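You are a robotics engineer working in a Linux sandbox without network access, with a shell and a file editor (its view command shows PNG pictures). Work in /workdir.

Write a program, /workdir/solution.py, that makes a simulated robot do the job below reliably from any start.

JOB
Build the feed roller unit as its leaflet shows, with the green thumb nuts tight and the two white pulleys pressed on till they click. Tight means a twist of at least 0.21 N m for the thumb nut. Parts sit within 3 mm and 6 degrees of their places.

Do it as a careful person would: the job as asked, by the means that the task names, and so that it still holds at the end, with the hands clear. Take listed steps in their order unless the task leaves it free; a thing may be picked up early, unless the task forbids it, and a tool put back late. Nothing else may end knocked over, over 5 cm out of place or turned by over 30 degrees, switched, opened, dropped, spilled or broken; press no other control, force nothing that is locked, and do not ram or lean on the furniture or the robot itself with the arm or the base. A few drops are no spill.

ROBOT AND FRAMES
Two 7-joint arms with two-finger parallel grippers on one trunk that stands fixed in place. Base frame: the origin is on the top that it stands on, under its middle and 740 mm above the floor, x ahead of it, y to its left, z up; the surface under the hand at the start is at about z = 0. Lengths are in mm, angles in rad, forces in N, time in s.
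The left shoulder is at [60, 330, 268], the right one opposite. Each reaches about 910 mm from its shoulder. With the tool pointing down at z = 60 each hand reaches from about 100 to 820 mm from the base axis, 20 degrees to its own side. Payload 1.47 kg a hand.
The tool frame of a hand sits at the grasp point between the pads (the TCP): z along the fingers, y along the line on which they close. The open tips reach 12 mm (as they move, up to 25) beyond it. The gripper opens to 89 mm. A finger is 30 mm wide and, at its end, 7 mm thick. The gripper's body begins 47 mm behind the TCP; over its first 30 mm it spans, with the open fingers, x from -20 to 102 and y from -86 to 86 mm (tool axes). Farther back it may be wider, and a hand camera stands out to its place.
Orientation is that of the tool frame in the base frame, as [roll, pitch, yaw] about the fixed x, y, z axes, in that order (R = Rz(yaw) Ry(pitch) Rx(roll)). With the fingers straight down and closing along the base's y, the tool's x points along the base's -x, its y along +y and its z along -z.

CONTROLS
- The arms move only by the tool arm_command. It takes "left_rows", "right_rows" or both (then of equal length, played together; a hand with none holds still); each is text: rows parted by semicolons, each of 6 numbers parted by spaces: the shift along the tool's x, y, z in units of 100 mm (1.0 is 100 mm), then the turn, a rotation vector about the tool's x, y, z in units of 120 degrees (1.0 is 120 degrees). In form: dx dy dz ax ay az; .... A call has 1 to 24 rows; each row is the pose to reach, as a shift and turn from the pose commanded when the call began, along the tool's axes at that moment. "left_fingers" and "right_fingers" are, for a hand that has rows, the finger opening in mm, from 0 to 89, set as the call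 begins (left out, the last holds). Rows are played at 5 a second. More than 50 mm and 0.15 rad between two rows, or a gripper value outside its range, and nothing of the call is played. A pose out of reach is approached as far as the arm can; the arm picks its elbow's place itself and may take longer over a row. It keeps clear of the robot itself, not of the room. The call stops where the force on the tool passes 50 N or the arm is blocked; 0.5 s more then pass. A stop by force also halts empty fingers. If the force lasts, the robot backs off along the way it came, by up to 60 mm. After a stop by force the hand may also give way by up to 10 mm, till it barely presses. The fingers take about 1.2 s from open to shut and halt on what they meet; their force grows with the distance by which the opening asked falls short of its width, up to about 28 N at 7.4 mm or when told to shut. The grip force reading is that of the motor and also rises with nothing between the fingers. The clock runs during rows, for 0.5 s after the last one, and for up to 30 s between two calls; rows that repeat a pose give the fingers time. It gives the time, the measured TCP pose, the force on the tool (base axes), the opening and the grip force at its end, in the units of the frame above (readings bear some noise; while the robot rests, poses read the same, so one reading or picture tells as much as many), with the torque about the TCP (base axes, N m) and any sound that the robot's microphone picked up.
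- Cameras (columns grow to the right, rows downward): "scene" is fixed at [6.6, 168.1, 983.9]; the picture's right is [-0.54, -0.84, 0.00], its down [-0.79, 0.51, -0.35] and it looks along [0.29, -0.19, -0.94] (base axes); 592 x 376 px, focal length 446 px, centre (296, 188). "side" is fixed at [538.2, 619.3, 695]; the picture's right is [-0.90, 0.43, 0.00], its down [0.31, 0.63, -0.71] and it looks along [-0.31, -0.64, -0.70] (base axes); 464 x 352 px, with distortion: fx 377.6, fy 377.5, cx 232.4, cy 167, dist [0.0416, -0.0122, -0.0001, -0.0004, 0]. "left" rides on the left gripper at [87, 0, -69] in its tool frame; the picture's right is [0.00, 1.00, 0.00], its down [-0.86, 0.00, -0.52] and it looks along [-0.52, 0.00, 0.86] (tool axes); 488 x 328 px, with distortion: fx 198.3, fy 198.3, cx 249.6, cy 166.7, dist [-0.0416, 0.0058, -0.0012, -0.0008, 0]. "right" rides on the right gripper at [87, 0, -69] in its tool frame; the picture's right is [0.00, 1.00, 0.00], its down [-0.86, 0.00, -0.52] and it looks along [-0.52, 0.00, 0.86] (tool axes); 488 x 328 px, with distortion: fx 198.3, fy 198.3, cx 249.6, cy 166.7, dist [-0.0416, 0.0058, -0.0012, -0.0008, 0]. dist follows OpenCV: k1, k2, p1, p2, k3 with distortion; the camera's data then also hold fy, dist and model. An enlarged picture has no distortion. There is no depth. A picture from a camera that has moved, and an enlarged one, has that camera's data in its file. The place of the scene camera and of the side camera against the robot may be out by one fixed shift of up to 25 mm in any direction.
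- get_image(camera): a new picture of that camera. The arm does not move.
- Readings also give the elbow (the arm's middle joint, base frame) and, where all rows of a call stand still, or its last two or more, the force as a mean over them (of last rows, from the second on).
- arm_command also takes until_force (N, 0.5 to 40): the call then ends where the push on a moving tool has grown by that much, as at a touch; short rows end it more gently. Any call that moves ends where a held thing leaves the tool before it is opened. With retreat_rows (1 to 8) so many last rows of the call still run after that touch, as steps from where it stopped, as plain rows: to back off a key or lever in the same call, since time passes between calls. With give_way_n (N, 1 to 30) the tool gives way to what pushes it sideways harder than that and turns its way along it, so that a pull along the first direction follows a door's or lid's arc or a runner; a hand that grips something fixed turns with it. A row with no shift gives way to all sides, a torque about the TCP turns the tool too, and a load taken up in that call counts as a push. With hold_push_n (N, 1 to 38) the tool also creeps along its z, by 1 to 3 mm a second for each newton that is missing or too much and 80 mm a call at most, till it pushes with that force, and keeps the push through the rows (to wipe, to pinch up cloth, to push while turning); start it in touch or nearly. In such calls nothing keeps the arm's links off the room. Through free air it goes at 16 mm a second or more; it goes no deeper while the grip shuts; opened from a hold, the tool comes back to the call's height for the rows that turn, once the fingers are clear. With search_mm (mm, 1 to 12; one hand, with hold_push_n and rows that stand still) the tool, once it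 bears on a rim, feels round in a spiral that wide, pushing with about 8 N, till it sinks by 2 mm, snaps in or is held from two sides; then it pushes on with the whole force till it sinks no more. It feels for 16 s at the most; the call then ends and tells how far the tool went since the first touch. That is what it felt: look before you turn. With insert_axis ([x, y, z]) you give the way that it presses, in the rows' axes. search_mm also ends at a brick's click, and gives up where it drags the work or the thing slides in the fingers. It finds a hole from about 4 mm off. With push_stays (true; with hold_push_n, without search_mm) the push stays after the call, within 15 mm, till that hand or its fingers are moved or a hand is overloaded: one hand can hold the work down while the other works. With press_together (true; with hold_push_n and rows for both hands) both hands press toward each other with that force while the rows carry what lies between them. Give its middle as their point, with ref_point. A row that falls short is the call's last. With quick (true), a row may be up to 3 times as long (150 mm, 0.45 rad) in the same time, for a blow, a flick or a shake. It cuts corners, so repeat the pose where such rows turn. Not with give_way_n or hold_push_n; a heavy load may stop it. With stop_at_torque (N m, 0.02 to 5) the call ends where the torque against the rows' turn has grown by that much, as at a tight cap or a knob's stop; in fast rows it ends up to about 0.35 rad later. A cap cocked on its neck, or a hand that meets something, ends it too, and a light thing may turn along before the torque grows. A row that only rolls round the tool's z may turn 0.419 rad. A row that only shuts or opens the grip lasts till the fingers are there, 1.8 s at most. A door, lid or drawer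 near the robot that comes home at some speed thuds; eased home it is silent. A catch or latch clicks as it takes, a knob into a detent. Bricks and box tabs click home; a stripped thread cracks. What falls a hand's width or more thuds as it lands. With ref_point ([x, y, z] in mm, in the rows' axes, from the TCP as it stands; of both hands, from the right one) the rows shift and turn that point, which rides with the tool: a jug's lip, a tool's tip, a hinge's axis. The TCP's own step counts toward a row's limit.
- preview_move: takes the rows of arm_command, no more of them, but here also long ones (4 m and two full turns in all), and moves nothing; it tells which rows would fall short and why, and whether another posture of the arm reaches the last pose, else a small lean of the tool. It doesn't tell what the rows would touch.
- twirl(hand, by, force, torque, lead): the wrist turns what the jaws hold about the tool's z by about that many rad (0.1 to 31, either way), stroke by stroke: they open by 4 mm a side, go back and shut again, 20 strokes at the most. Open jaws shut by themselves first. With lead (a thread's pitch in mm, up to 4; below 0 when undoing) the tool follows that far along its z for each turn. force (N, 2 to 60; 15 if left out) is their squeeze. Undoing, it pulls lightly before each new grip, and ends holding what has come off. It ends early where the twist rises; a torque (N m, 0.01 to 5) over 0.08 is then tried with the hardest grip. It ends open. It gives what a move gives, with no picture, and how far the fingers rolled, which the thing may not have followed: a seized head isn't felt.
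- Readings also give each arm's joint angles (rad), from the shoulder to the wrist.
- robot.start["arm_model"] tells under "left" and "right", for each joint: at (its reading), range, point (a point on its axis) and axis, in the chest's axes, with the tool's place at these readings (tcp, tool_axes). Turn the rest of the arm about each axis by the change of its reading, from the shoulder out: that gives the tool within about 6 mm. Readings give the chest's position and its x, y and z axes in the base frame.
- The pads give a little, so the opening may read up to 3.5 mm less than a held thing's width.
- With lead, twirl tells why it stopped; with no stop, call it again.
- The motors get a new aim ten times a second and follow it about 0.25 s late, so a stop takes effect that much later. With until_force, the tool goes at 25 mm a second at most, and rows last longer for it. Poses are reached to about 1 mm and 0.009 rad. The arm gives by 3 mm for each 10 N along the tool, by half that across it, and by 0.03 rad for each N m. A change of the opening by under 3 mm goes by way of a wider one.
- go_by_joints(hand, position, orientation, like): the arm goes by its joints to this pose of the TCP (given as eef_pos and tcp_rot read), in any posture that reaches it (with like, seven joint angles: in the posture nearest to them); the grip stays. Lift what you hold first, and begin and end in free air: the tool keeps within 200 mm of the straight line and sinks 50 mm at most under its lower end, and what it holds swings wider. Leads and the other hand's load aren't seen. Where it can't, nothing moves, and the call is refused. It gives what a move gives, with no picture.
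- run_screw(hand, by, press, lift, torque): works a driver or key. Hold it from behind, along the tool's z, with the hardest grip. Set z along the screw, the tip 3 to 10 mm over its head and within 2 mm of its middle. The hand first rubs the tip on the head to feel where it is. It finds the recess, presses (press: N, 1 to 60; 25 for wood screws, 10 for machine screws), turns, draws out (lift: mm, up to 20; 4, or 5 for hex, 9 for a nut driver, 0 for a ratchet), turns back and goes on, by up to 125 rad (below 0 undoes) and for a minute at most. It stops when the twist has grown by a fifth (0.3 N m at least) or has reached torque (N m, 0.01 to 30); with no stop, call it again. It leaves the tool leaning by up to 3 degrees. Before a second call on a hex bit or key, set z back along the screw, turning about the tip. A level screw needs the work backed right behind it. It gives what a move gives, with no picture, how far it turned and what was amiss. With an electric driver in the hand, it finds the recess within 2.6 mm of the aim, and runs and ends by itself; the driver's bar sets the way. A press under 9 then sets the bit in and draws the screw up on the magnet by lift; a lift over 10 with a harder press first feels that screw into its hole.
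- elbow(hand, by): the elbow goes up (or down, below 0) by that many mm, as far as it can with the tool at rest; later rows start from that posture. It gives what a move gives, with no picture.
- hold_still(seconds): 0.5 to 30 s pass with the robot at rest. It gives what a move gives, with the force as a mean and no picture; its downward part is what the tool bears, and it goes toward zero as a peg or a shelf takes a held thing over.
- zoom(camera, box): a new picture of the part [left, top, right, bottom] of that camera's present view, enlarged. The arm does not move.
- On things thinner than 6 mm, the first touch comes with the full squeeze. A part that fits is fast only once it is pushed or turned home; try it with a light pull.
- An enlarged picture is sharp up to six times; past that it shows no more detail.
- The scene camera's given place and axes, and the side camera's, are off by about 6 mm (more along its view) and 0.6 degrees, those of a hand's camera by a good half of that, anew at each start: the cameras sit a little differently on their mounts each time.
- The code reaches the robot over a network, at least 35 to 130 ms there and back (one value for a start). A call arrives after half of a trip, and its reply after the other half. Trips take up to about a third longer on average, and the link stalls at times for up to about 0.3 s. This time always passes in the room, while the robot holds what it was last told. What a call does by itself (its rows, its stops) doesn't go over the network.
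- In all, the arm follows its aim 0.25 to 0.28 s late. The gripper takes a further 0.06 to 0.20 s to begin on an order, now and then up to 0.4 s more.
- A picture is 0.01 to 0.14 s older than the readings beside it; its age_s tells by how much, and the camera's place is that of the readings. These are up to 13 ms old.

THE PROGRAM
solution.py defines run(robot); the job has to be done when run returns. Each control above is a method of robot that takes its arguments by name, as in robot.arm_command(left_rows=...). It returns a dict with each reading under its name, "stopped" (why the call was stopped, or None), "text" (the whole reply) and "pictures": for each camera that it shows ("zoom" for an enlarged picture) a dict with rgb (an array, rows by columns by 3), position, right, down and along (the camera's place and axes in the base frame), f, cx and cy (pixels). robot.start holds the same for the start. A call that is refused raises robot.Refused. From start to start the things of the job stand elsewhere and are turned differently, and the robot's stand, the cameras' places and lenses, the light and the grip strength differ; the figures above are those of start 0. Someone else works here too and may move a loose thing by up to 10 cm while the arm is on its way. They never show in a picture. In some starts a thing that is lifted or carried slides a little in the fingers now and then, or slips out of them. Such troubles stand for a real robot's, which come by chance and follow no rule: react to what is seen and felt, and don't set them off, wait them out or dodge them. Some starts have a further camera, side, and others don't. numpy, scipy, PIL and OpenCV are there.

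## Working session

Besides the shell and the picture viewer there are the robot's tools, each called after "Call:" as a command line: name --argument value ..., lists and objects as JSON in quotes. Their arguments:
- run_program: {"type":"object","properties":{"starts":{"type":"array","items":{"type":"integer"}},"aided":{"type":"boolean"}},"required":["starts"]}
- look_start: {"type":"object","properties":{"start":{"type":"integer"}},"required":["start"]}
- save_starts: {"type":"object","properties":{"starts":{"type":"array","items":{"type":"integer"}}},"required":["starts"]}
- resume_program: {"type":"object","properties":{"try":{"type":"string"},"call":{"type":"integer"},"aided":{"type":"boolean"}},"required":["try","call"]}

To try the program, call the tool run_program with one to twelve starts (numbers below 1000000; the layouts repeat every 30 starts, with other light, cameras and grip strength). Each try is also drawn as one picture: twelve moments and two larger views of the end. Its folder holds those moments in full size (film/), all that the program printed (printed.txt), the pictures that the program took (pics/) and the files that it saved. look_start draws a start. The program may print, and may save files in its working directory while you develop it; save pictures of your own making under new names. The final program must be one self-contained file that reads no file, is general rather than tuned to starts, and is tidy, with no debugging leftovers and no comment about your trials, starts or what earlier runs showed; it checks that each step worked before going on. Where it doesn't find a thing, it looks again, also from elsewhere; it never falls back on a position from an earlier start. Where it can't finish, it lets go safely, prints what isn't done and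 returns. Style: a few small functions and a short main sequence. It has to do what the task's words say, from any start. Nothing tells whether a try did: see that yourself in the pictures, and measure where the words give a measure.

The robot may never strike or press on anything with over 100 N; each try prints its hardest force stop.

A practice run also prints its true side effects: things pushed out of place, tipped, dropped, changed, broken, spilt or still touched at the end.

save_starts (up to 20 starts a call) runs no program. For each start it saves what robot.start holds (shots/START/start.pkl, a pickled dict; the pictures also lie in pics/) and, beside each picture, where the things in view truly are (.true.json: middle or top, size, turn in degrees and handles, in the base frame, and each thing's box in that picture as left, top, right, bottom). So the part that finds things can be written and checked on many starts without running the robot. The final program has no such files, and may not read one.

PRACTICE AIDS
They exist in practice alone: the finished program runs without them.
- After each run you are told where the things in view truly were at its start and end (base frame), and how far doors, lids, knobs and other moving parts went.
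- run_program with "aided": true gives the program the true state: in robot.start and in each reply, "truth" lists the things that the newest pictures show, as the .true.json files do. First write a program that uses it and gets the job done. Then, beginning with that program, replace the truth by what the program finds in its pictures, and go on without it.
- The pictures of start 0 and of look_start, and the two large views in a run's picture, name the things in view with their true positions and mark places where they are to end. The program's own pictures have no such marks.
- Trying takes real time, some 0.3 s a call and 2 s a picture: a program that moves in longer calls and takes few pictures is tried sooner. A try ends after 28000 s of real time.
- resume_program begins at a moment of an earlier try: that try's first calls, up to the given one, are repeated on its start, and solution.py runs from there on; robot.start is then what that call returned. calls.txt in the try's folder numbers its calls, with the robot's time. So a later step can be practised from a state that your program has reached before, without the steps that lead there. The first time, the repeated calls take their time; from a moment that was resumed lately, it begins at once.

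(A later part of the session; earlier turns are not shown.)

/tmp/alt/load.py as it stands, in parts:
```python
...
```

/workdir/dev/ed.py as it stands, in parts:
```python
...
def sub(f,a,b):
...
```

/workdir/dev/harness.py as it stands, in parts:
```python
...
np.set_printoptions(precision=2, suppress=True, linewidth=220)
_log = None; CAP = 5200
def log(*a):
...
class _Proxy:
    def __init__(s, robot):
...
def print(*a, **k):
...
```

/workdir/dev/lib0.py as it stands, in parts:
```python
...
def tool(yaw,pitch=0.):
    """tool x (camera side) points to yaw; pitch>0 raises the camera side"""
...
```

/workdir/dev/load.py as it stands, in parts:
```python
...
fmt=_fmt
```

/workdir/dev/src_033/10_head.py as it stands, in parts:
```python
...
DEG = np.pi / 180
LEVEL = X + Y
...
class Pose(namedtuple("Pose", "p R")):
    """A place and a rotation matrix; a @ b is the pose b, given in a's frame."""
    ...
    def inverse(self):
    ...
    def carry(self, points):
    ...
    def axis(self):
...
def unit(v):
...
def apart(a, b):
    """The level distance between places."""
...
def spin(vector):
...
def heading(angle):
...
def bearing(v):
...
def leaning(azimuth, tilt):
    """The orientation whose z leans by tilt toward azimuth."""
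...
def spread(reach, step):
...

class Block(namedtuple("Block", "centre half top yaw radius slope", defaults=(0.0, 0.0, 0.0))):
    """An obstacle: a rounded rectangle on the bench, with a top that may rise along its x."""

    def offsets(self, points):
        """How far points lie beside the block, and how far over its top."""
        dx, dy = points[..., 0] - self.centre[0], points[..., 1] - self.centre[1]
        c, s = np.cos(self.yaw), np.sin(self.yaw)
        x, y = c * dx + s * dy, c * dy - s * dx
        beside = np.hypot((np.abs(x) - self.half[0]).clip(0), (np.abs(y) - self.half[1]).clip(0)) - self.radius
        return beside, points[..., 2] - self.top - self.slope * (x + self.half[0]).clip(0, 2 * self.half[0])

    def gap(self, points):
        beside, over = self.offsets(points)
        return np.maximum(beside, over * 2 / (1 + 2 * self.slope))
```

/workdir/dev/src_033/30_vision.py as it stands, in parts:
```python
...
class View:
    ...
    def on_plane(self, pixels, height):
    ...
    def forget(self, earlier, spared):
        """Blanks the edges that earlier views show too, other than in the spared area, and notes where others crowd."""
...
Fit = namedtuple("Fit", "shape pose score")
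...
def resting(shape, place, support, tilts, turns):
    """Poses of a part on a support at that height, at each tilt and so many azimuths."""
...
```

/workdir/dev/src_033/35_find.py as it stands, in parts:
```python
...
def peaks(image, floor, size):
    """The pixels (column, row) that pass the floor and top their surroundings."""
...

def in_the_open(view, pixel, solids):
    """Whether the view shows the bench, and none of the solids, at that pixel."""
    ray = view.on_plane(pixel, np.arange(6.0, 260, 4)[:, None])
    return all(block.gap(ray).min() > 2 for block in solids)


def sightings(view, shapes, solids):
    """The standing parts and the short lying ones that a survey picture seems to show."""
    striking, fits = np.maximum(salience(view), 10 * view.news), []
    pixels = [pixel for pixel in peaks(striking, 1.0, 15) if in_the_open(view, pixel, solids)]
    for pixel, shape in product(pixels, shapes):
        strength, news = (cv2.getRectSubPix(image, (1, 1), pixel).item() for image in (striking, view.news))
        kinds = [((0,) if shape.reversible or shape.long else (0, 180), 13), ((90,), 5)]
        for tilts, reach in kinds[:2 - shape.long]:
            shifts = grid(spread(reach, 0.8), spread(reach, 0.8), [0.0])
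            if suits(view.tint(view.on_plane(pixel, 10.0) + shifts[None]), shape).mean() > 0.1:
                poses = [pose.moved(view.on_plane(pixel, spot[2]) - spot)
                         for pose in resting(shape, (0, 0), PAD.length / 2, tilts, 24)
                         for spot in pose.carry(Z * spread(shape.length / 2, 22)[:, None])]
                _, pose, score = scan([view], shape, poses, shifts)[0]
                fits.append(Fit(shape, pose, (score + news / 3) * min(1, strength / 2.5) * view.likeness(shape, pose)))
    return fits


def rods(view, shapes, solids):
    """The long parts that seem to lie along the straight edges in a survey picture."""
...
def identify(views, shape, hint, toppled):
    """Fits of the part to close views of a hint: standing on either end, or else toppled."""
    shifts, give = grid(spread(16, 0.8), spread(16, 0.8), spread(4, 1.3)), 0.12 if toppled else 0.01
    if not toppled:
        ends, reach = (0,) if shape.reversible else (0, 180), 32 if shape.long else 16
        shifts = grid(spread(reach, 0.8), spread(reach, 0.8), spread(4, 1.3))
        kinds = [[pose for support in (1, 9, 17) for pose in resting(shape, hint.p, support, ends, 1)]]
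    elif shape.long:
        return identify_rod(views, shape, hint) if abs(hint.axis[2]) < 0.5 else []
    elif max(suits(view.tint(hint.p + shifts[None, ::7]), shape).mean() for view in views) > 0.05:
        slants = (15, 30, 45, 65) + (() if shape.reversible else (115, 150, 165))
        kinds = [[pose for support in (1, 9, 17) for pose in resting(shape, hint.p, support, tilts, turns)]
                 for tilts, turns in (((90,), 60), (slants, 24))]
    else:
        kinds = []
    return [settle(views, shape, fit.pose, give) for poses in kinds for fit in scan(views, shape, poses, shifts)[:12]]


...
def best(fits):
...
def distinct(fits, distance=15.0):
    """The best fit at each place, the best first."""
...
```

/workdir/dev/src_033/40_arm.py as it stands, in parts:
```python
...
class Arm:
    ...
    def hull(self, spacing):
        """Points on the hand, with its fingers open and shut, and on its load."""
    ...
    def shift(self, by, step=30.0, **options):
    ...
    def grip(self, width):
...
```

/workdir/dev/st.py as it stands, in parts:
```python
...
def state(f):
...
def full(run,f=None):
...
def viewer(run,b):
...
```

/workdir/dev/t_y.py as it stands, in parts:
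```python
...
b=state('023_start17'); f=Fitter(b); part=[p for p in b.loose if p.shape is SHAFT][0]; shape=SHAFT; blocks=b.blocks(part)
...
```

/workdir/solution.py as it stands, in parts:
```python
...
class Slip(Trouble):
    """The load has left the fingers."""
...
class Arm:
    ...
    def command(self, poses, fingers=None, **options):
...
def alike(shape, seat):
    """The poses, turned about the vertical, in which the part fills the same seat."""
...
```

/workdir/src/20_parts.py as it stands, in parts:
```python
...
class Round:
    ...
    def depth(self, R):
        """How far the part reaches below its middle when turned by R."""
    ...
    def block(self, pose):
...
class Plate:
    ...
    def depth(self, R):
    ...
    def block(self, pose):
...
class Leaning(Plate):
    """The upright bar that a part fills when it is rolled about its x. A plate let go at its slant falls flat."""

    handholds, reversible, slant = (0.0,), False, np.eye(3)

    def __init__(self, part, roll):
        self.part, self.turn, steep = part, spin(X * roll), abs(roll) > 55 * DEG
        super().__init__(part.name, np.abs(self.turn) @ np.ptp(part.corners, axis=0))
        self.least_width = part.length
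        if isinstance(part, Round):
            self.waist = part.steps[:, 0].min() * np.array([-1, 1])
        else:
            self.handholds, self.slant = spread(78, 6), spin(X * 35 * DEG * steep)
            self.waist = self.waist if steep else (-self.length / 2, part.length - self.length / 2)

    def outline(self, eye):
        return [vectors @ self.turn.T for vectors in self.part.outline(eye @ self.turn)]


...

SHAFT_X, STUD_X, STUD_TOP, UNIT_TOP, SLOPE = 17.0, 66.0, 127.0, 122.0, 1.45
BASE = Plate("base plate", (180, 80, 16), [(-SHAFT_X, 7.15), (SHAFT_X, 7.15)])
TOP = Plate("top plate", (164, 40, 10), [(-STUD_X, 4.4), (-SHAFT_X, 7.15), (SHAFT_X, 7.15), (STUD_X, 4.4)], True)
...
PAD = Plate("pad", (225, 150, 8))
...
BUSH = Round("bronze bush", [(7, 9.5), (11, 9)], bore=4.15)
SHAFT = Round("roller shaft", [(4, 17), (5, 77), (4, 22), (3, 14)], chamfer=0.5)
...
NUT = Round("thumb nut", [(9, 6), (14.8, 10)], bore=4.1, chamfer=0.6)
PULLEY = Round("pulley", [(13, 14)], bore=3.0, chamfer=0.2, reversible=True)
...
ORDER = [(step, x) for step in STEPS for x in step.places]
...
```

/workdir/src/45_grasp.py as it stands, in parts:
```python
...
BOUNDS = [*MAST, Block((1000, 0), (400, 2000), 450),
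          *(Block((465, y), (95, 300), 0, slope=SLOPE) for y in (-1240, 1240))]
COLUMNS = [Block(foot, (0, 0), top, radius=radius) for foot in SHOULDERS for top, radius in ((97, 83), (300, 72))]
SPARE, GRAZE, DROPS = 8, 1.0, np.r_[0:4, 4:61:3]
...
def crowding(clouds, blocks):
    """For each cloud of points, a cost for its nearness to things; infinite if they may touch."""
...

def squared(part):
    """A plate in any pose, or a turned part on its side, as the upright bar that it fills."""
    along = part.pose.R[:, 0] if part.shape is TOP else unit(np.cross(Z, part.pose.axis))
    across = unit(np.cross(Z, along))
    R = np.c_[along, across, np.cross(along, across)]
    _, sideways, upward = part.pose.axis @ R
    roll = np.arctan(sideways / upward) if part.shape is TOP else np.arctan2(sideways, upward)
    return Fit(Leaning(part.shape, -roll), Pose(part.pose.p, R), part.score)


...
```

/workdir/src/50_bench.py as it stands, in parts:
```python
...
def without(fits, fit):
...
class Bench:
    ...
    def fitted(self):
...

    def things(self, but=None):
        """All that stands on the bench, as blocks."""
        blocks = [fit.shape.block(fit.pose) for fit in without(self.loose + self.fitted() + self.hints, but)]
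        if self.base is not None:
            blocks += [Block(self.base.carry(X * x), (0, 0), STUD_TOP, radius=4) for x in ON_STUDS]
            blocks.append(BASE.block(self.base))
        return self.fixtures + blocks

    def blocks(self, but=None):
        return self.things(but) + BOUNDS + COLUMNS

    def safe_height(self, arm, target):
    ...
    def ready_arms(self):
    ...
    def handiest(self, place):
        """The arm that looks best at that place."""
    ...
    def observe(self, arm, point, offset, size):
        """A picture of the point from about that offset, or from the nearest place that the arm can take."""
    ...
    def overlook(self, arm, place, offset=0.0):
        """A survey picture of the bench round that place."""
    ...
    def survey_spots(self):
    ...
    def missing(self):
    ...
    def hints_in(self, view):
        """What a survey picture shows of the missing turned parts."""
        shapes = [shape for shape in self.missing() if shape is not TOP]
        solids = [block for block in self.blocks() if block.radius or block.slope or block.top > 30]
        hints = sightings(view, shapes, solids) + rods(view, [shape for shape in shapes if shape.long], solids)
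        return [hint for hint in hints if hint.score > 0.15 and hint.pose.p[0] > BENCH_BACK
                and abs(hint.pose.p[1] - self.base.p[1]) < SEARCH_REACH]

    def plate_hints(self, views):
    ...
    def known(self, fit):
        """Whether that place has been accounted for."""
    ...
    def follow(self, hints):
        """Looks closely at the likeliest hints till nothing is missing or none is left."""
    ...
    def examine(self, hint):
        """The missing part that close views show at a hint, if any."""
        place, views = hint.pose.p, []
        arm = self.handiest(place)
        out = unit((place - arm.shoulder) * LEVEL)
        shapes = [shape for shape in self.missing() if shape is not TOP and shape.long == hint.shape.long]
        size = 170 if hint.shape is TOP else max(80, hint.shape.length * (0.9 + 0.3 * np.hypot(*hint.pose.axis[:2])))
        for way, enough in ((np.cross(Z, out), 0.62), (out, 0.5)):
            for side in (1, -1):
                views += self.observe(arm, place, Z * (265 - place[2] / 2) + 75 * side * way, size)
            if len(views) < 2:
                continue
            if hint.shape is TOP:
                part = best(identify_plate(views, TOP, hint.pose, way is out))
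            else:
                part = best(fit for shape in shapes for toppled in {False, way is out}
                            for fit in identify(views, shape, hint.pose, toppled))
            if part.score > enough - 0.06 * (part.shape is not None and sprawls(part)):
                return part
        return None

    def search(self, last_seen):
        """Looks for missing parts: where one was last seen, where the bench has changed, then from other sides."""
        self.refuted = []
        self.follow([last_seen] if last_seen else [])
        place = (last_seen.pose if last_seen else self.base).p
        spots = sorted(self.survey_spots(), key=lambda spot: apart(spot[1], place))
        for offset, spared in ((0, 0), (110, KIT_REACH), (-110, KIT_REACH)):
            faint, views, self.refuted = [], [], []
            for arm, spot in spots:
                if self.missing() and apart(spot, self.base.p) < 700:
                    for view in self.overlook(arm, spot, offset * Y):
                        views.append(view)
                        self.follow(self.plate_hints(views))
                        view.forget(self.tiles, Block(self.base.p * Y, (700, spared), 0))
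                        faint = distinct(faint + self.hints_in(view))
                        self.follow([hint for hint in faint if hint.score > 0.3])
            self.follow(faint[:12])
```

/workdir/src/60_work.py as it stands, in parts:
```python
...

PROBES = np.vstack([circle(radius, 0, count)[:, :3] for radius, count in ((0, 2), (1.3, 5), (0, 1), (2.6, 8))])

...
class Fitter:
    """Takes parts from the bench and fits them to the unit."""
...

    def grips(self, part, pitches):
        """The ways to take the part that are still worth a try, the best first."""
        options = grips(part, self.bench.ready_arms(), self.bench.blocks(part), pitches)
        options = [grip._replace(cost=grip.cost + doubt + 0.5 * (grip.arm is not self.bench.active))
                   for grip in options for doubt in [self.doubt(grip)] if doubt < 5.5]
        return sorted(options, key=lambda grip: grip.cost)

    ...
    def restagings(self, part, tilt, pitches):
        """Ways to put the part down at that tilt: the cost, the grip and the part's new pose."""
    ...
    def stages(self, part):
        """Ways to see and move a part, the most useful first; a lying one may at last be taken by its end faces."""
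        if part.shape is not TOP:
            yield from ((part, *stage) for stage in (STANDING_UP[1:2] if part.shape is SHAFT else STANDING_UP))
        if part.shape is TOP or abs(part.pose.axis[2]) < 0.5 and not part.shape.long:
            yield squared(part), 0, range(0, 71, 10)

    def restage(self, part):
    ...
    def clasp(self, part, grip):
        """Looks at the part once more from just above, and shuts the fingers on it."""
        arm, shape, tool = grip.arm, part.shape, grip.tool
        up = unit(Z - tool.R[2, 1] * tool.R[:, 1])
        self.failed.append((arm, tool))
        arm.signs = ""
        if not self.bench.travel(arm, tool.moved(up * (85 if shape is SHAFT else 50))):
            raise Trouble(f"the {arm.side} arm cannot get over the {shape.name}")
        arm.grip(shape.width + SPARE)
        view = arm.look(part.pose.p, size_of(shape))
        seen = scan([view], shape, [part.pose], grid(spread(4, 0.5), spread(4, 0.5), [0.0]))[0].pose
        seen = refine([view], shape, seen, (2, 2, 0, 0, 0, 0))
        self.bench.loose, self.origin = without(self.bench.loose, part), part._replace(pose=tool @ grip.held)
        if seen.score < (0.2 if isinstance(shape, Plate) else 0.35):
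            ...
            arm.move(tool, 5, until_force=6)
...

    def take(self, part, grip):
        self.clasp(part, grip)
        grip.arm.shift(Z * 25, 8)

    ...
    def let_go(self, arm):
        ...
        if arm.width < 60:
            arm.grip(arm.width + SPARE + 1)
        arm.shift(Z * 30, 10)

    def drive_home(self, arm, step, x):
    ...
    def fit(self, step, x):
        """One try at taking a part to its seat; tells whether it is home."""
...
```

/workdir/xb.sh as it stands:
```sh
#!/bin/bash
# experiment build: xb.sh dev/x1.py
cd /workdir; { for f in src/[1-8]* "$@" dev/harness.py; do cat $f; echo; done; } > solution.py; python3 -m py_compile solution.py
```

View /workdir/v/a.png

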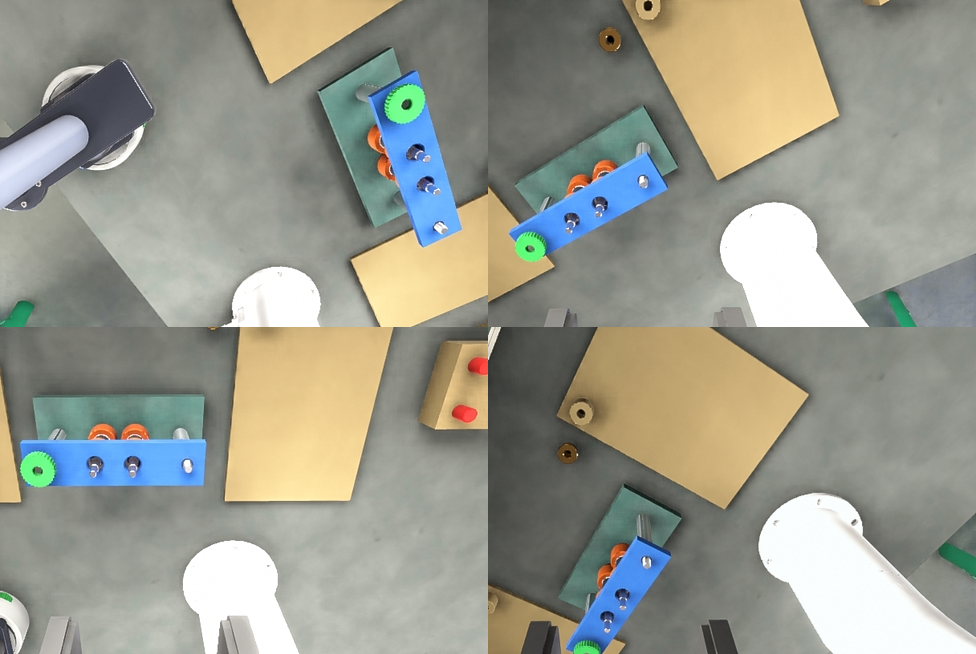

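```bash
cd /workdir; rm -rf dev/src_035; cp -r src dev/src_035; cat dev/ed.py; cd dev; python3 - <<'E'
from ed import *
sub('10','''class Block(namedtuple("Block", "centre half top yaw radius slope", defaults=(0.0, 0.0, 0.0))):
    """An obstacle: a rounded rectangle on the bench, with a top that may rise along its x."""''',
'''class Block(namedtuple("Block", "centre half top yaw radius slope bottom", defaults=(0.0, 0.0, 0.0, -np.inf))):
    """An obstacle: a rounded rectangle on or over the bench, with a top that may rise along its x."""''')
sub('10','''        return np.maximum(beside, over * 2 / (1 + 2 * self.slope))''',
'''        return np.maximum(beside, np.maximum(over * 2 / (1 + 2 * self.slope), self.bottom - points[..., 2]))''')
sub('20','''"""The upright bar that a part fills when it is rolled about its x. A plate let go at its slant falls flat."""''',
'''"""The upright bar that a part fills when it is given that turn. A plate let go at its slant falls flat."""''')
sub('20','''    def __init__(self, part, roll):
        self.part, self.turn, steep = part, spin(X * roll), abs(roll) > 55 * DEG
        super().__init__(part.name, np.abs(self.turn) @ np.ptp(part.corners, axis=0))
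''','''    def __init__(self, part, turn):
        self.part, self.turn, steep = part, turn, abs(turn[2, 2]) < np.cos(55 * DEG)
        views = [np.roll(turn, k, axis=0) for k in (2, 1, 0)]
        super().__init__(part.name, [2 * max(part.depth(R), part.depth(-R)) for R in views])
'''.replace('views','sides'))
sub('20','SHAFT_X, STUD_X, STUD_TOP, UNIT_TOP, SLOPE = 17.0, 66.0, 127.0, 122.0, 1.45','SHAFT_X, STUD_X, STUD_TOP, UNIT_TOP, ROOF, SLOPE = 17.0, 66.0, 127.0, 122.0, 103.0, 1.45')
sub('35','''def in_the_open(view, pixel, solids):
    """Whether the view shows the bench, and none of the solids, at that pixel."""
    ray = view.on_plane(pixel, np.arange(6.0, 260, 4)[:, None])
''','''def floor_at(view, pixel, decks):
    """The height of the deck, or else of the bench, that a part seen at that pixel would lie on."""
    return max((deck.top for deck in decks if deck.offsets(view.on_plane(pixel, deck.top + 10))[0] <= 0),
               default=PAD.length / 2)


def in_the_open(view, pixel, solids, floor=PAD.length / 2):
    """Whether the view shows the floor, and none of the solids, at that pixel."""
    ray = view.on_plane(pixel, np.arange(floor + 2, 260, 4)[:, None])
''')
sub('35','def sightings(view, shapes, solids):','def sightings(view, shapes, solids, decks):')
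sub('35','''    pixels = [pixel for pixel in peaks(striking, 1.0, 15) if in_the_open(view, pixel, solids)]
    for pixel, shape in product(pixels, shapes):
''','''    marks = [(pixel, floor) for pixel in peaks(striking, 1.0, 15) for floor in [floor_at(view, pixel, decks)]
             if in_the_open(view, pixel, solids, floor)]
    for (pixel, floor), shape in product(marks, shapes):
''')
sub('35','view.on_plane(pixel, 10.0) + shifts[None]','view.on_plane(pixel, floor + 6) + shifts[None]')
sub('35','resting(shape, (0, 0), PAD.length / 2, tilts, 24)','resting(shape, (0, 0), floor, tilts, 24)')
sub('35','''spread(4, 1.3)), 0.12 if toppled else 0.01
''','''spread(4, 1.3)), 0.12 if toppled else 0.01
    supports = np.array([1, 9, 17]) + (ROOF + TOP.length) * (hint.p[2] > ROOF)
''')
sub('35','for support in (1, 9, 17) for pose in resting(shape, hint.p, support, ends, 1)','for support in supports for pose in resting(shape, hint.p, support, ends, 1)')
sub('35','for support in (1, 9, 17) for pose in resting(shape, hint.p, support, tilts, turns)','for support in supports for pose in resting(shape, hint.p, support, tilts, turns)')
sub('45','''def squared(part):
    """A plate in any pose, or a turned part on its side, as the upright bar that it fills."""
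    along = part.pose.R[:, 0] if part.shape is TOP else unit(np.cross(Z, part.pose.axis))
''','''def squared(part, skew=0.0):
    """A part in any pose as the upright bar that it fills; unless skew, the bar's flanks are at its end faces."""
    along = part.pose.R[:, 0] if part.shape is TOP else heading(bearing(part.pose.axis) + np.pi / 2 + skew)
''')
sub('45','''    _, sideways, upward = part.pose.axis @ R
    roll = np.arctan(sideways / upward) if part.shape is TOP else np.arctan2(sideways, upward)
    return Fit(Leaning(part.shape, -roll), Pose(part.pose.p, R), part.score)
''','''    return Fit(Leaning(part.shape, R.T @ part.pose.R), Pose(part.pose.p, R), part.score)
''')
sub('50','''    def things(self, but=None):
        """All that stands on the bench, as blocks."""
        blocks = [fit.shape.block(fit.pose) for fit in without(self.loose + self.fitted() + self.hints, but)]
''','''    def things(self, but=None, hollow=False):
        """All that stands on the bench, as blocks; if hollow, they leave the room under the top plate free."""
        blocks = [fit.shape.block(fit.pose) for fit in without(self.loose + self.fitted() + self.hints, but)]
        blocks = [block._replace(bottom=ROOF) if hollow and block.centre[2] > ROOF else block for block in blocks]
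''')
sub('50','''    def blocks(self, but=None):
        return self.things(but) + BOUNDS + COLUMNS
''','''    def blocks(self, but=None, hollow=False):
        return self.things(but, hollow) + BOUNDS + COLUMNS

    def roofs(self):
        return [TOP.block(fit.pose) for fit in self.fitted() if fit.shape is TOP]

    def off_roof(self, points):
        """How far the points keep beside the top plate, once that is fitted."""
        return min((roof.offsets(points)[0].min() for roof in self.roofs()), default=np.inf)

    def sheltered(self, part, margin=18):
        """Whether the part reaches under the top plate."""
        return part.pose.p[2] < ROOF and self.off_roof(part.pose.p) < margin
''')
sub('50','''        solids = [block for block in self.blocks() if block.radius or block.slope or block.top > 30]
        hints = sightings(view, shapes, solids) + rods(view, [shape for shape in shapes if shape.long], solids)
''','''        solids = [block for block in self.blocks(hollow=True) if block.radius or block.slope or block.top > 30]
        hints = sightings(view, shapes, solids, [BASE.block(self.base), *self.roofs()])
        hints += rods(view, [shape for shape in shapes if shape.long], solids)
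''')
sub('50','''        for way, enough in ((np.cross(Z, out), 0.62), (out, 0.5)):
            for side in (1, -1):
                views += self.observe(arm, place, Z * (265 - place[2] / 2) + 75 * side * way, size)
''','''        aside = self.base.R[:, 1] * np.sign(self.base.inverse().carry(place)[1]) * self.sheltered(hint, 45)
        for way, enough in ((np.cross(Z, out), 0.62), (out, 0.5)):
            for side in (1, -1):
                views += self.observe(arm, place, Z * (265 - place[2] / 2) + 75 * side * way + 125 * aside, size)
''')
sub('50','''    def search(self, last_seen):
''','''    def sweep(self, place, offset):
        """While a part is missing, survey pictures from that place outward, then from both sides under the roof."""
        for arm, spot in sorted(self.survey_spots(), key=lambda spot: apart(spot[1], place)):
            if self.missing() and apart(spot, self.base.p) < 700:
                yield from self.overlook(arm, spot, offset * Y)
        for side in (1, -1):
            if self.missing() and self.roofs():
                eye = self.base.R @ (offset / 2, 130 * side, 360)
                yield from self.observe(self.handiest(self.base.p), self.base.p, eye, 380)

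    def search(self, last_seen):
''')
sub('50','''        place = (last_seen.pose if last_seen else self.base).p
        spots = sorted(self.survey_spots(), key=lambda spot: apart(spot[1], place))
''','')
sub('50','''            for arm, spot in spots:
                if self.missing() and apart(spot, self.base.p) < 700:
                    for view in self.overlook(arm, spot, offset * Y):
                        views.append(view)
                        self.follow(self.plate_hints(views))
                        view.forget(self.tiles, Block(self.base.p * Y, (700, spared), 0))
                        faint = distinct(faint + self.hints_in(view))
                        self.follow([hint for hint in faint if hint.score > 0.3])
''','''            for view in self.sweep((last_seen.pose if last_seen else self.base).p, offset):
                views.append(view)
                self.follow(self.plate_hints(views))
                view.forget(self.tiles, Block(self.base.p * Y, (700, spared), 0))
                faint = distinct(faint + self.hints_in(view))
                self.follow([hint for hint in faint if hint.score > 0.3])
''')
sub('60','''    def grips(self, part, pitches):
        """The ways to take the part that are still worth a try, the best first."""
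        options = grips(part, self.bench.ready_arms(), self.bench.blocks(part), pitches)
''','''    def gets_out(self, part, grip):
        """Whether hand and part are free to rise once they have backed out from under the top plate."""
        cloud = np.vstack([grip.tool.carry(grip.arm.hull(15)), part.pose.carry(part.shape.corners)])
        cloud -= APPROACH * grip.tool.axis
        return self.bench.off_roof(cloud) > 2 and crowding(cloud[None], self.bench.blocks(part))[0] < np.inf

    def grips(self, part, pitches):
        """The ways to take the part that are still worth a try, the best first."""
        sheltered = self.bench.sheltered(part)
        options = [grip for grip in grips(part, self.bench.ready_arms(), self.bench.blocks(part, sheltered), pitches)
                   if not sheltered or self.gets_out(part, grip)]
''')
sub('60','''PROBES = ''','''APPROACH = 50.0
PROBES = ''')
sub('60','''        """Ways to see and move a part, the most useful first; a lying one may at last be taken by its end faces."""''',
'''        """Ways to see and move a part, the most useful first; a short one may at last be taken from any side."""''')
sub('60','''        if part.shape is TOP or abs(part.pose.axis[2]) < 0.5 and not part.shape.long:
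            yield squared(part), 0, range(0, 71, 10)
''','''        for skew in () if part.shape.long else (0,) if part.shape is TOP else (0, 90, 20, -20, 70, -70, 45, -45):
            yield squared(part, skew * DEG), 0, range(0, 71, 10)
''')
sub('60','''        up = unit(Z - tool.R[2, 1] * tool.R[:, 1])
''','''        up = -tool.axis if self.bench.sheltered(part) else unit(Z - tool.R[2, 1] * tool.R[:, 1])
''')
sub('60','(85 if shape is SHAFT else 50)','(APPROACH + 35 * (shape is SHAFT))')
sub('60','''    def take(self, part, grip):
        self.clasp(part, grip)
''','''    def back_out(self, arm):
        if self.origin and self.bench.sheltered(self.origin) and arm.pose.p[2] < ROOF:
            arm.shift(-APPROACH * arm.aim.axis, 8)

    def take(self, part, grip):
        self.clasp(part, grip)
        self.back_out(grip.arm)
''')
sub('60','''            arm.grip(arm.width + SPARE + 1)
''','''            arm.grip(arm.width + SPARE + 1)
        self.back_out(arm)
''')
E
grep -n "Leaning(\|squared(" ../src/* *.py | grep -v final_ | head
```

```text
import re,glob
def sub(f,a,b):
    f=glob.glob('/workdir/src/'+f+'*')[0]; s=open(f).read(); assert s.count(a)>=1,(f,a); open(f,'w').write(s.replace(a,b))
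def cut(f,a,b,new):
    f=glob.glob('/workdir/src/'+f+'*')[0]; s=open(f).read(); i=s.index(a); j=s.index(b,i) if b else len(s); open(f,'w').write(s[:i]+new+s[j:])
../src/20_parts.py:84:class Leaning(Plate):
../src/45_grasp.py:71:def squared(part, skew=0.0):
../src/45_grasp.py:76:    return Fit(Leaning(part.shape, R.T @ part.pose.R), Pose(part.pose.p, R), part.score)
../src/60_work.py:124:            yield squared(part, skew * DEG), 0, range(0, 71, 10)
t_foot.py:6:    b.loose=without(b.loose,part); sq=squared(part)
t_plate3.py:7:b.loose=without(b.loose,part); sq=squared(part); print(sq.shape.size,sq.shape.waist)
t_plate4.py:4:part=Fit(TOP,Pose(*pickle.load(open('/tmp/p86.pkl','rb'))),1); sq=squared(part); shape=sq.shape
x_foot.py:22:            F.stages = lambda part: [(squared(part), 0, range(0, 71, 10))]; F.beds = foot_beds
```

```bash
cd /workdir/dev; cat > t_unit.py <<'E'
from st import *
out={}
for s,(a,c) in {103:(748,768),95:(2093,2113),93:(1095,1115),61:(1050,1076)}.items():
    run=f'036_start{s}'; b=full(run); P,V=viewer(run,b); print('---',s,b.base.p,[ (k.name,v) for k,v in b.missing().items()])
    H=[]
    for n in [n for n in sorted(P) if n>c][4:22]:
        v=V(n,500); v.forget(b.tiles,Block(b.base.p*Y,(700,0),0)); h=distinct(b.hints_in(v)); H+=h
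        if h: print(n,v.eye.round(),fmt(h))
    H=[h for h in H if not b.known(h)]
    if not H: continue
    hint=best(H); N=[n for n in sorted(P) if a<n<=c][1::2]
    views=[V(n,330) for n in (N[:4] if s==95 else N[1::2])]
    t=time.time(); part=best(f for top in (False,True) for f in identify(views,NUT,hint.pose,top)); print(fmt(part),time.time()-t)
    out[s]=tuple(part.pose); b.loose.append(part); F=Fitter(b)
    for form,tilt,pitches in F.stages(part):
        t=time.time(); o=F.restagings(form,tilt,pitches); print(tilt,getattr(form.shape,'size',''),len(o),o and fmt(min(o,key=lambda x:x[0])[1]),round(time.time()-t,1))
pickle.dump(out,open('/tmp/unit.pkl','wb'))
E
python3 t_unit.py
```

```text
--- 103 [260.79 510.7    7.14] [('thumb nut', 1)]
782 [399. 599. 508.] [nut [290.  518.9  29.9] t90/-105 s0.43 | nut [256.3 573.4 121.1] t180/0 s0.21]
784 [399. 349. 506.] [nut [287.9 505.   23.1] t0/0 s0.48 | nut [283.1 486.6  29.9] t90/105 s0.32]
786 [390. 328. 507.] [nut [285.5 508.3  23.1] t180/0 s0.38 | nut [281.4 487.3  29.9] t90/105 s0.32]
790 [ 63. 662. 507.] [nut [268.  573.6 121.1] t180/0 s0.26 | nut [336.3 549.5  18.8] t90/165 s0.15]
792 [133. 761. 507.] [nut [261.8 577.4 121.1] t0/0 s0.38]
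804 [402. 713. 506.] [nut [286.9 505.5  23.1] t0/0 s0.63 | nut [264.1 579.9 121.1] t0/0 s0.49 | nut [286.4 524.6  29.9] t90/-105 s0.43 | nut [249.6 567.9 127.9] t90/30 s0.24]
806 [402. 463. 507.] [nut [286.1 506.5  23.1] t0/0 s0.50]
nut [286.6 506.2  22.6] t0/-15 s0.69 5.5301432609558105
0  116 grip 12.4 left pitch 20 tool [305.8 506.2  43. ] tilt 20 yaw 0 held [-11.    0.   25.8] 2.2
90  0 [] 0.0
180  0 [] 0.0
0 [29.6  29.63 16.05] 0 [] 0.1
0 [29.63 29.6  16.05] 37 grip 20.5 left pitch 20 tool [304.6 501.4  44.5] tilt 20 yaw -15 held [-10.    0.   26.9] 0.3
0 [29.61 29.63 16.05] 0 [] 0.1
0 [29.61 29.63 16.05] 0 [] 0.1
0 [29.63 29.61 16.05] 0 [] 0.1
0 [29.63 29.61 16.05] 71 grip 13.4 left pitch 20 tool [305.2 507.9  44.5] tilt 20 yaw 5 held [-10.    0.   26.9] 0.3
0 [29.62 29.62 16.05] 0 [] 0.1
0 [29.62 29.62 16.05] 0 [] 0.1
--- 95 [262.4  409.95   6.72] [('thumb nut', 1)]
2126 [390. 330. 502.] [nut [257.8 411.8 120.7] t0/0 s0.34]
2130 [400. 351. 502.] [nut [258.7 412.  120.7] t0/0 s0.38 | nut [271.3 396.5 127.5] t90/165 s0.21]
2148 [392. 439. 502.] [nut [257.8 410.  120.7] t0/0 s0.38]
2152 [402. 458. 502.] [nut [257.8 409.6 120.7] t0/0 s0.34]
nut [260.1 413.6 124.7] t41/-102 s0.58 8.397370100021362
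0  458 grip 4.3 left pitch 40 tool [258.3 403.1 148.7] tilt 2 yaw 76 held [ 9.9  0.  24.2] 2.4
90  684 grip 3.9 left pitch 90 tool [258.1 421.7 148.8] tilt 49 yaw 78 held [13.   0.  21.9] 3.7
180  0 [] 0.0
0 [29.6  32.78 31.59] 0 [] 0.1
0 [32.78 29.6  31.59] 282 grip 2.7 left pitch 10 tool [261.6 421.3 146.7] tilt 10 yaw 78 held [-4.   0.  22.9] 0.8
0 [32.45 33.13 31.59] 0 [] 0.1
0 [32.45 33.13 31.59] 291 grip 7.4 left pitch 20 tool [254.9 416.7 149. ] tilt 20 yaw -32 held [14.   0.  20.7] 0.8
0 [33.13 32.45 31.59] 270 grip 3.8 left pitch 10 tool [267.4 425.5 146.4] tilt 10 yaw 58 held [-10.    0.   23.8] 0.9
0 [33.13 32.45 31.59] 318 grip 2.3 left pitch 20 tool [259.1 419.7 147.8] tilt 20 yaw 98 held [ 2.   0.  23.8] 0.8
0 [33.65 33.65 31.59] 109 grip 10.3 left pitch -10 tool [268.7 419.3 146.6] tilt 10 yaw 33 held [-14.    0.   19.7] 0.4
0 [33.65 33.65 31.59] 277 grip 3.7 left pitch 30 tool [260.6 412.8 150.4] tilt 30 yaw -57 held [12.   0.  22.7] 0.8
--- 93 [212.36 109.61   7.18] [('thumb nut', 1)]
1126 [402. 109. 504.] [nut [235.6  47.4  23.2] t0/0 s0.49]
1138 [392. 332. 504.] [nut [231.   55.   23.2] t0/0 s0.45 | nut [234.1  72.4  30. ] t90/-120 s0.20]
1158 [400. 221. 504.] [nut [234.1  49.4  23.2] t0/0 s0.54]
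1164 [141. 120. 504.] [nut [213.2 176.3 121.2] t0/0 s0.38]
1170 [391. 442. 504.] [nut [238.2  54.2  30. ] t90/-15 s0.24]
nut [231.6  46.2  27.8] t46/23 s0.75 5.843510627746582
0  569 grip 10.4 left pitch 0 tool [249.4  53.8  46.5] tilt 46 yaw 15 held [ 0.   0.  26.9] 2.1
90  0 [] 0.2
180  0 [] 0.0
0 [29.6  32.06 32.42] 0 [] 0.1
0 [32.06 29.6  32.42] 41 grip 9.7 left pitch 50 tool [244.9  51.9  47.8] tilt 50 yaw 23 held [ 6.   0.  23.9] 0.4
0 [32.63 32.62 32.42] 0 [] 0.1
0 [32.63 32.62 32.42] 0 [] 0.1
0 [32.62 32.63 32.42] 76 grip 7.0 left pitch 30 tool [249.6  47.2  47.1] tilt 30 yaw 3 held [-6.   0.  25.8] 0.6
0 [32.62 32.63 32.42] 0 [] 0.1
0 [33.62 33.62 32.42] 67 grip 7.9 left pitch 40 tool [248.3  39.5  46.2] tilt 40 yaw -22 held [-2.   0.  25.7] 0.5
0 [33.62 33.62 32.42] 0 [] 0.1
--- 61 [ 260.24 -189.84    7.03] [('thumb nut', 1)]
1090 [142.  -8. 502.] [nut [ 264.7 -126.6  121. ] t180/0 s0.35]
1096 [ 392. -332.  503.] [nut [ 265.3 -123.8  121. ] t0/0 s0.26]
1098 [ 402. -113.  503.] [nut [ 262.5 -124.5  121. ] t0/0 s0.32]
1122 [142. 103. 502.] [nut [ 265.1 -129.7  121. ] t180/0 s0.24]
```

```bash
cd /workdir/dev; cat > t_unit2.py <<'E'
from st import *
from multiprocessing import Pool
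cv2.setNumThreads(1)
def job(k):
    rng=np.random.default_rng(k); s=(103,95,93,61,117,86,60,72,67)[k%9]
    b=state(f'036_start{s}'); shape=(NUT,BUSH,PULLEY)[k//9%3]; b.done=ORDER[:{NUT:14,BUSH:16,PULLEY:18}[shape]]; b.loose=[]
    tilt=rng.choice({NUT:(0,180,46,90),BUSH:(0,180,90,67),PULLEY:(0,90)}[shape]); top=rng.random()<.25
    for _ in range(1000):
        R=leaning(rng.uniform(0,6.28),tilt*DEG); u=np.array([rng.uniform(-80,80),rng.uniform(-16,16) if top else rng.choice([-1,1])*rng.uniform(12,38),0])
        pose=Pose(b.base.carry(u)*LEVEL+Z*(b.base.p[2]+8+98*top+shape.depth(R)),R)
        pts=pose.carry(shape.rims[:,:3])
        if all(k_.gap(pts).min()>-.5 for k_ in b.things(hollow=True)): break
    part=Fit(shape,pose,1); b.loose.append(part); F=Fitter(b); t=time.time()
    for j,(form,tl,pitches) in enumerate(F.stages(part)):
        o=F.restagings(form,tl,pitches)
        if o: break
    return (bool(o),s,b.base.p[:2].round(),shape.name,tilt,top,(pose.p-b.base.p).round()[:2],j,o and round(min(x[1].cost for x in o),1),round(time.time()-t))
with Pool(4) as p: R=p.map(job,range(162))
print(Counter((r[0],r[5],r[7]) for r in R))
for r in R:
    if not r[0]: print(*r[1:7])
E
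nproc; OMP_NUM_THREADS=1 OPENBLAS_NUM_THREADS=1 python3 t_unit2.py
```

```text
2
Counter({(True, False, 0): 56, (True, True, 0): 25, (False, False, 10): 22, (True, False, 1): 20, (True, False, 3): 13, (True, True, 1): 6, (True, True, 3): 5, (True, False, 4): 4, (True, False, 5): 3, (True, False, 8): 2, (True, False, 10): 2, (True, False, 7): 1, (True, False, 2): 1, (True, False, 9): 1, (True, True, 5): 1})
117 [ 260. -189.] thumb nut 46 False [-28. -67.]
117 [ 260. -189.] bronze bush 67 False [-14. -38.]
61 [ 260. -190.] pulley 0 False [-28. -66.]
61 [ 260. -190.] bronze bush 67 False [-27. -31.]
117 [ 260. -189.] bronze bush 90 False [-30. -70.]
60 [262.  10.] bronze bush 0 False [-15.  42.]
95 [262. 410.] thumb nut 90 False [-25. -43.]
61 [ 260. -190.] thumb nut 0 False [-24. -50.]
67 [ 260. -290.] thumb nut 180 False [-30. -34.]
95 [262. 410.] bronze bush 90 False [-34. -29.]
61 [ 260. -190.] bronze bush 67 False [-24. -64.]
117 [ 260. -189.] pulley 90 False [-13. -50.]
67 [ 260. -290.] bronze bush 180 False [-20. -35.]
67 [ 260. -290.] pulley 0 False [-25.  38.]
103 [261. 511.] thumb nut 0 False [-30. -44.]
95 [262. 410.] thumb nut 46 False [-28. -27.]
95 [262. 410.] bronze bush 180 False [-26. -46.]
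67 [ 260. -290.] bronze bush 180 False [-15. -51.]
67 [ 260. -290.] pulley 90 False [-20.  45.]
95 [262. 410.] bronze bush 90 False [-35. -47.]
95 [262. 410.] pulley 0 False [-36. -48.]
93 [212. 110.] pulley 0 False [-21. -46.]
```

```bash
cd /workdir; cat > dev/x_unit.py <<'E'

# ---- practice only: drops late parts onto the unit, to exercise the recovery
_PRACTICE = True; _rng = np.random.default_rng(); _DROPPED = set()
_bring = Fitter.bring
def _dropping(self, arm, seats, over, most_drop):
    shape, b = arm.load.shape, self.bench
    if over != 35 and b.roofs() and len(b.done) not in _DROPPED:
        _DROPPED.add(len(b.done))
        top = _rng.random() < 0.35
        u = np.array([_rng.uniform(-55, 55), _rng.uniform(-9, 9), 0]) if top else np.array([_rng.uniform(-70, 70), _rng.choice([-1, 1]) * (21 + shape.radius), 0])
        place = arm.base.carry(u) * LEVEL + Z * 160
        if _bring(self, arm, alike(shape, Pose(place, seats[0].R)), 5, 0) is not None:
            arm.shift(-Z * (12 if top else 25), 4, until_force=4)
            log('SAID injected drop', shape.name, top, u.round())
            way = -arm.base.R[:, 1] * np.sign(u[1]) * (not top)
            arm.command([arm.aim], fingers=shape.width + 12); arm.load = None; arm.shift(Z * 40)
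            raise Slip('the %s was dropped on purpose' % shape.name)
    return _bring(self, arm, seats, over, most_drop)
Fitter.bring = _dropping
E
./xb.sh dev/x_unit.py; sed -i 's/CAP = 5200/CAP = 3900/' solution.py; awk 'length>120' src/* | head
```

```text
(no output)
```

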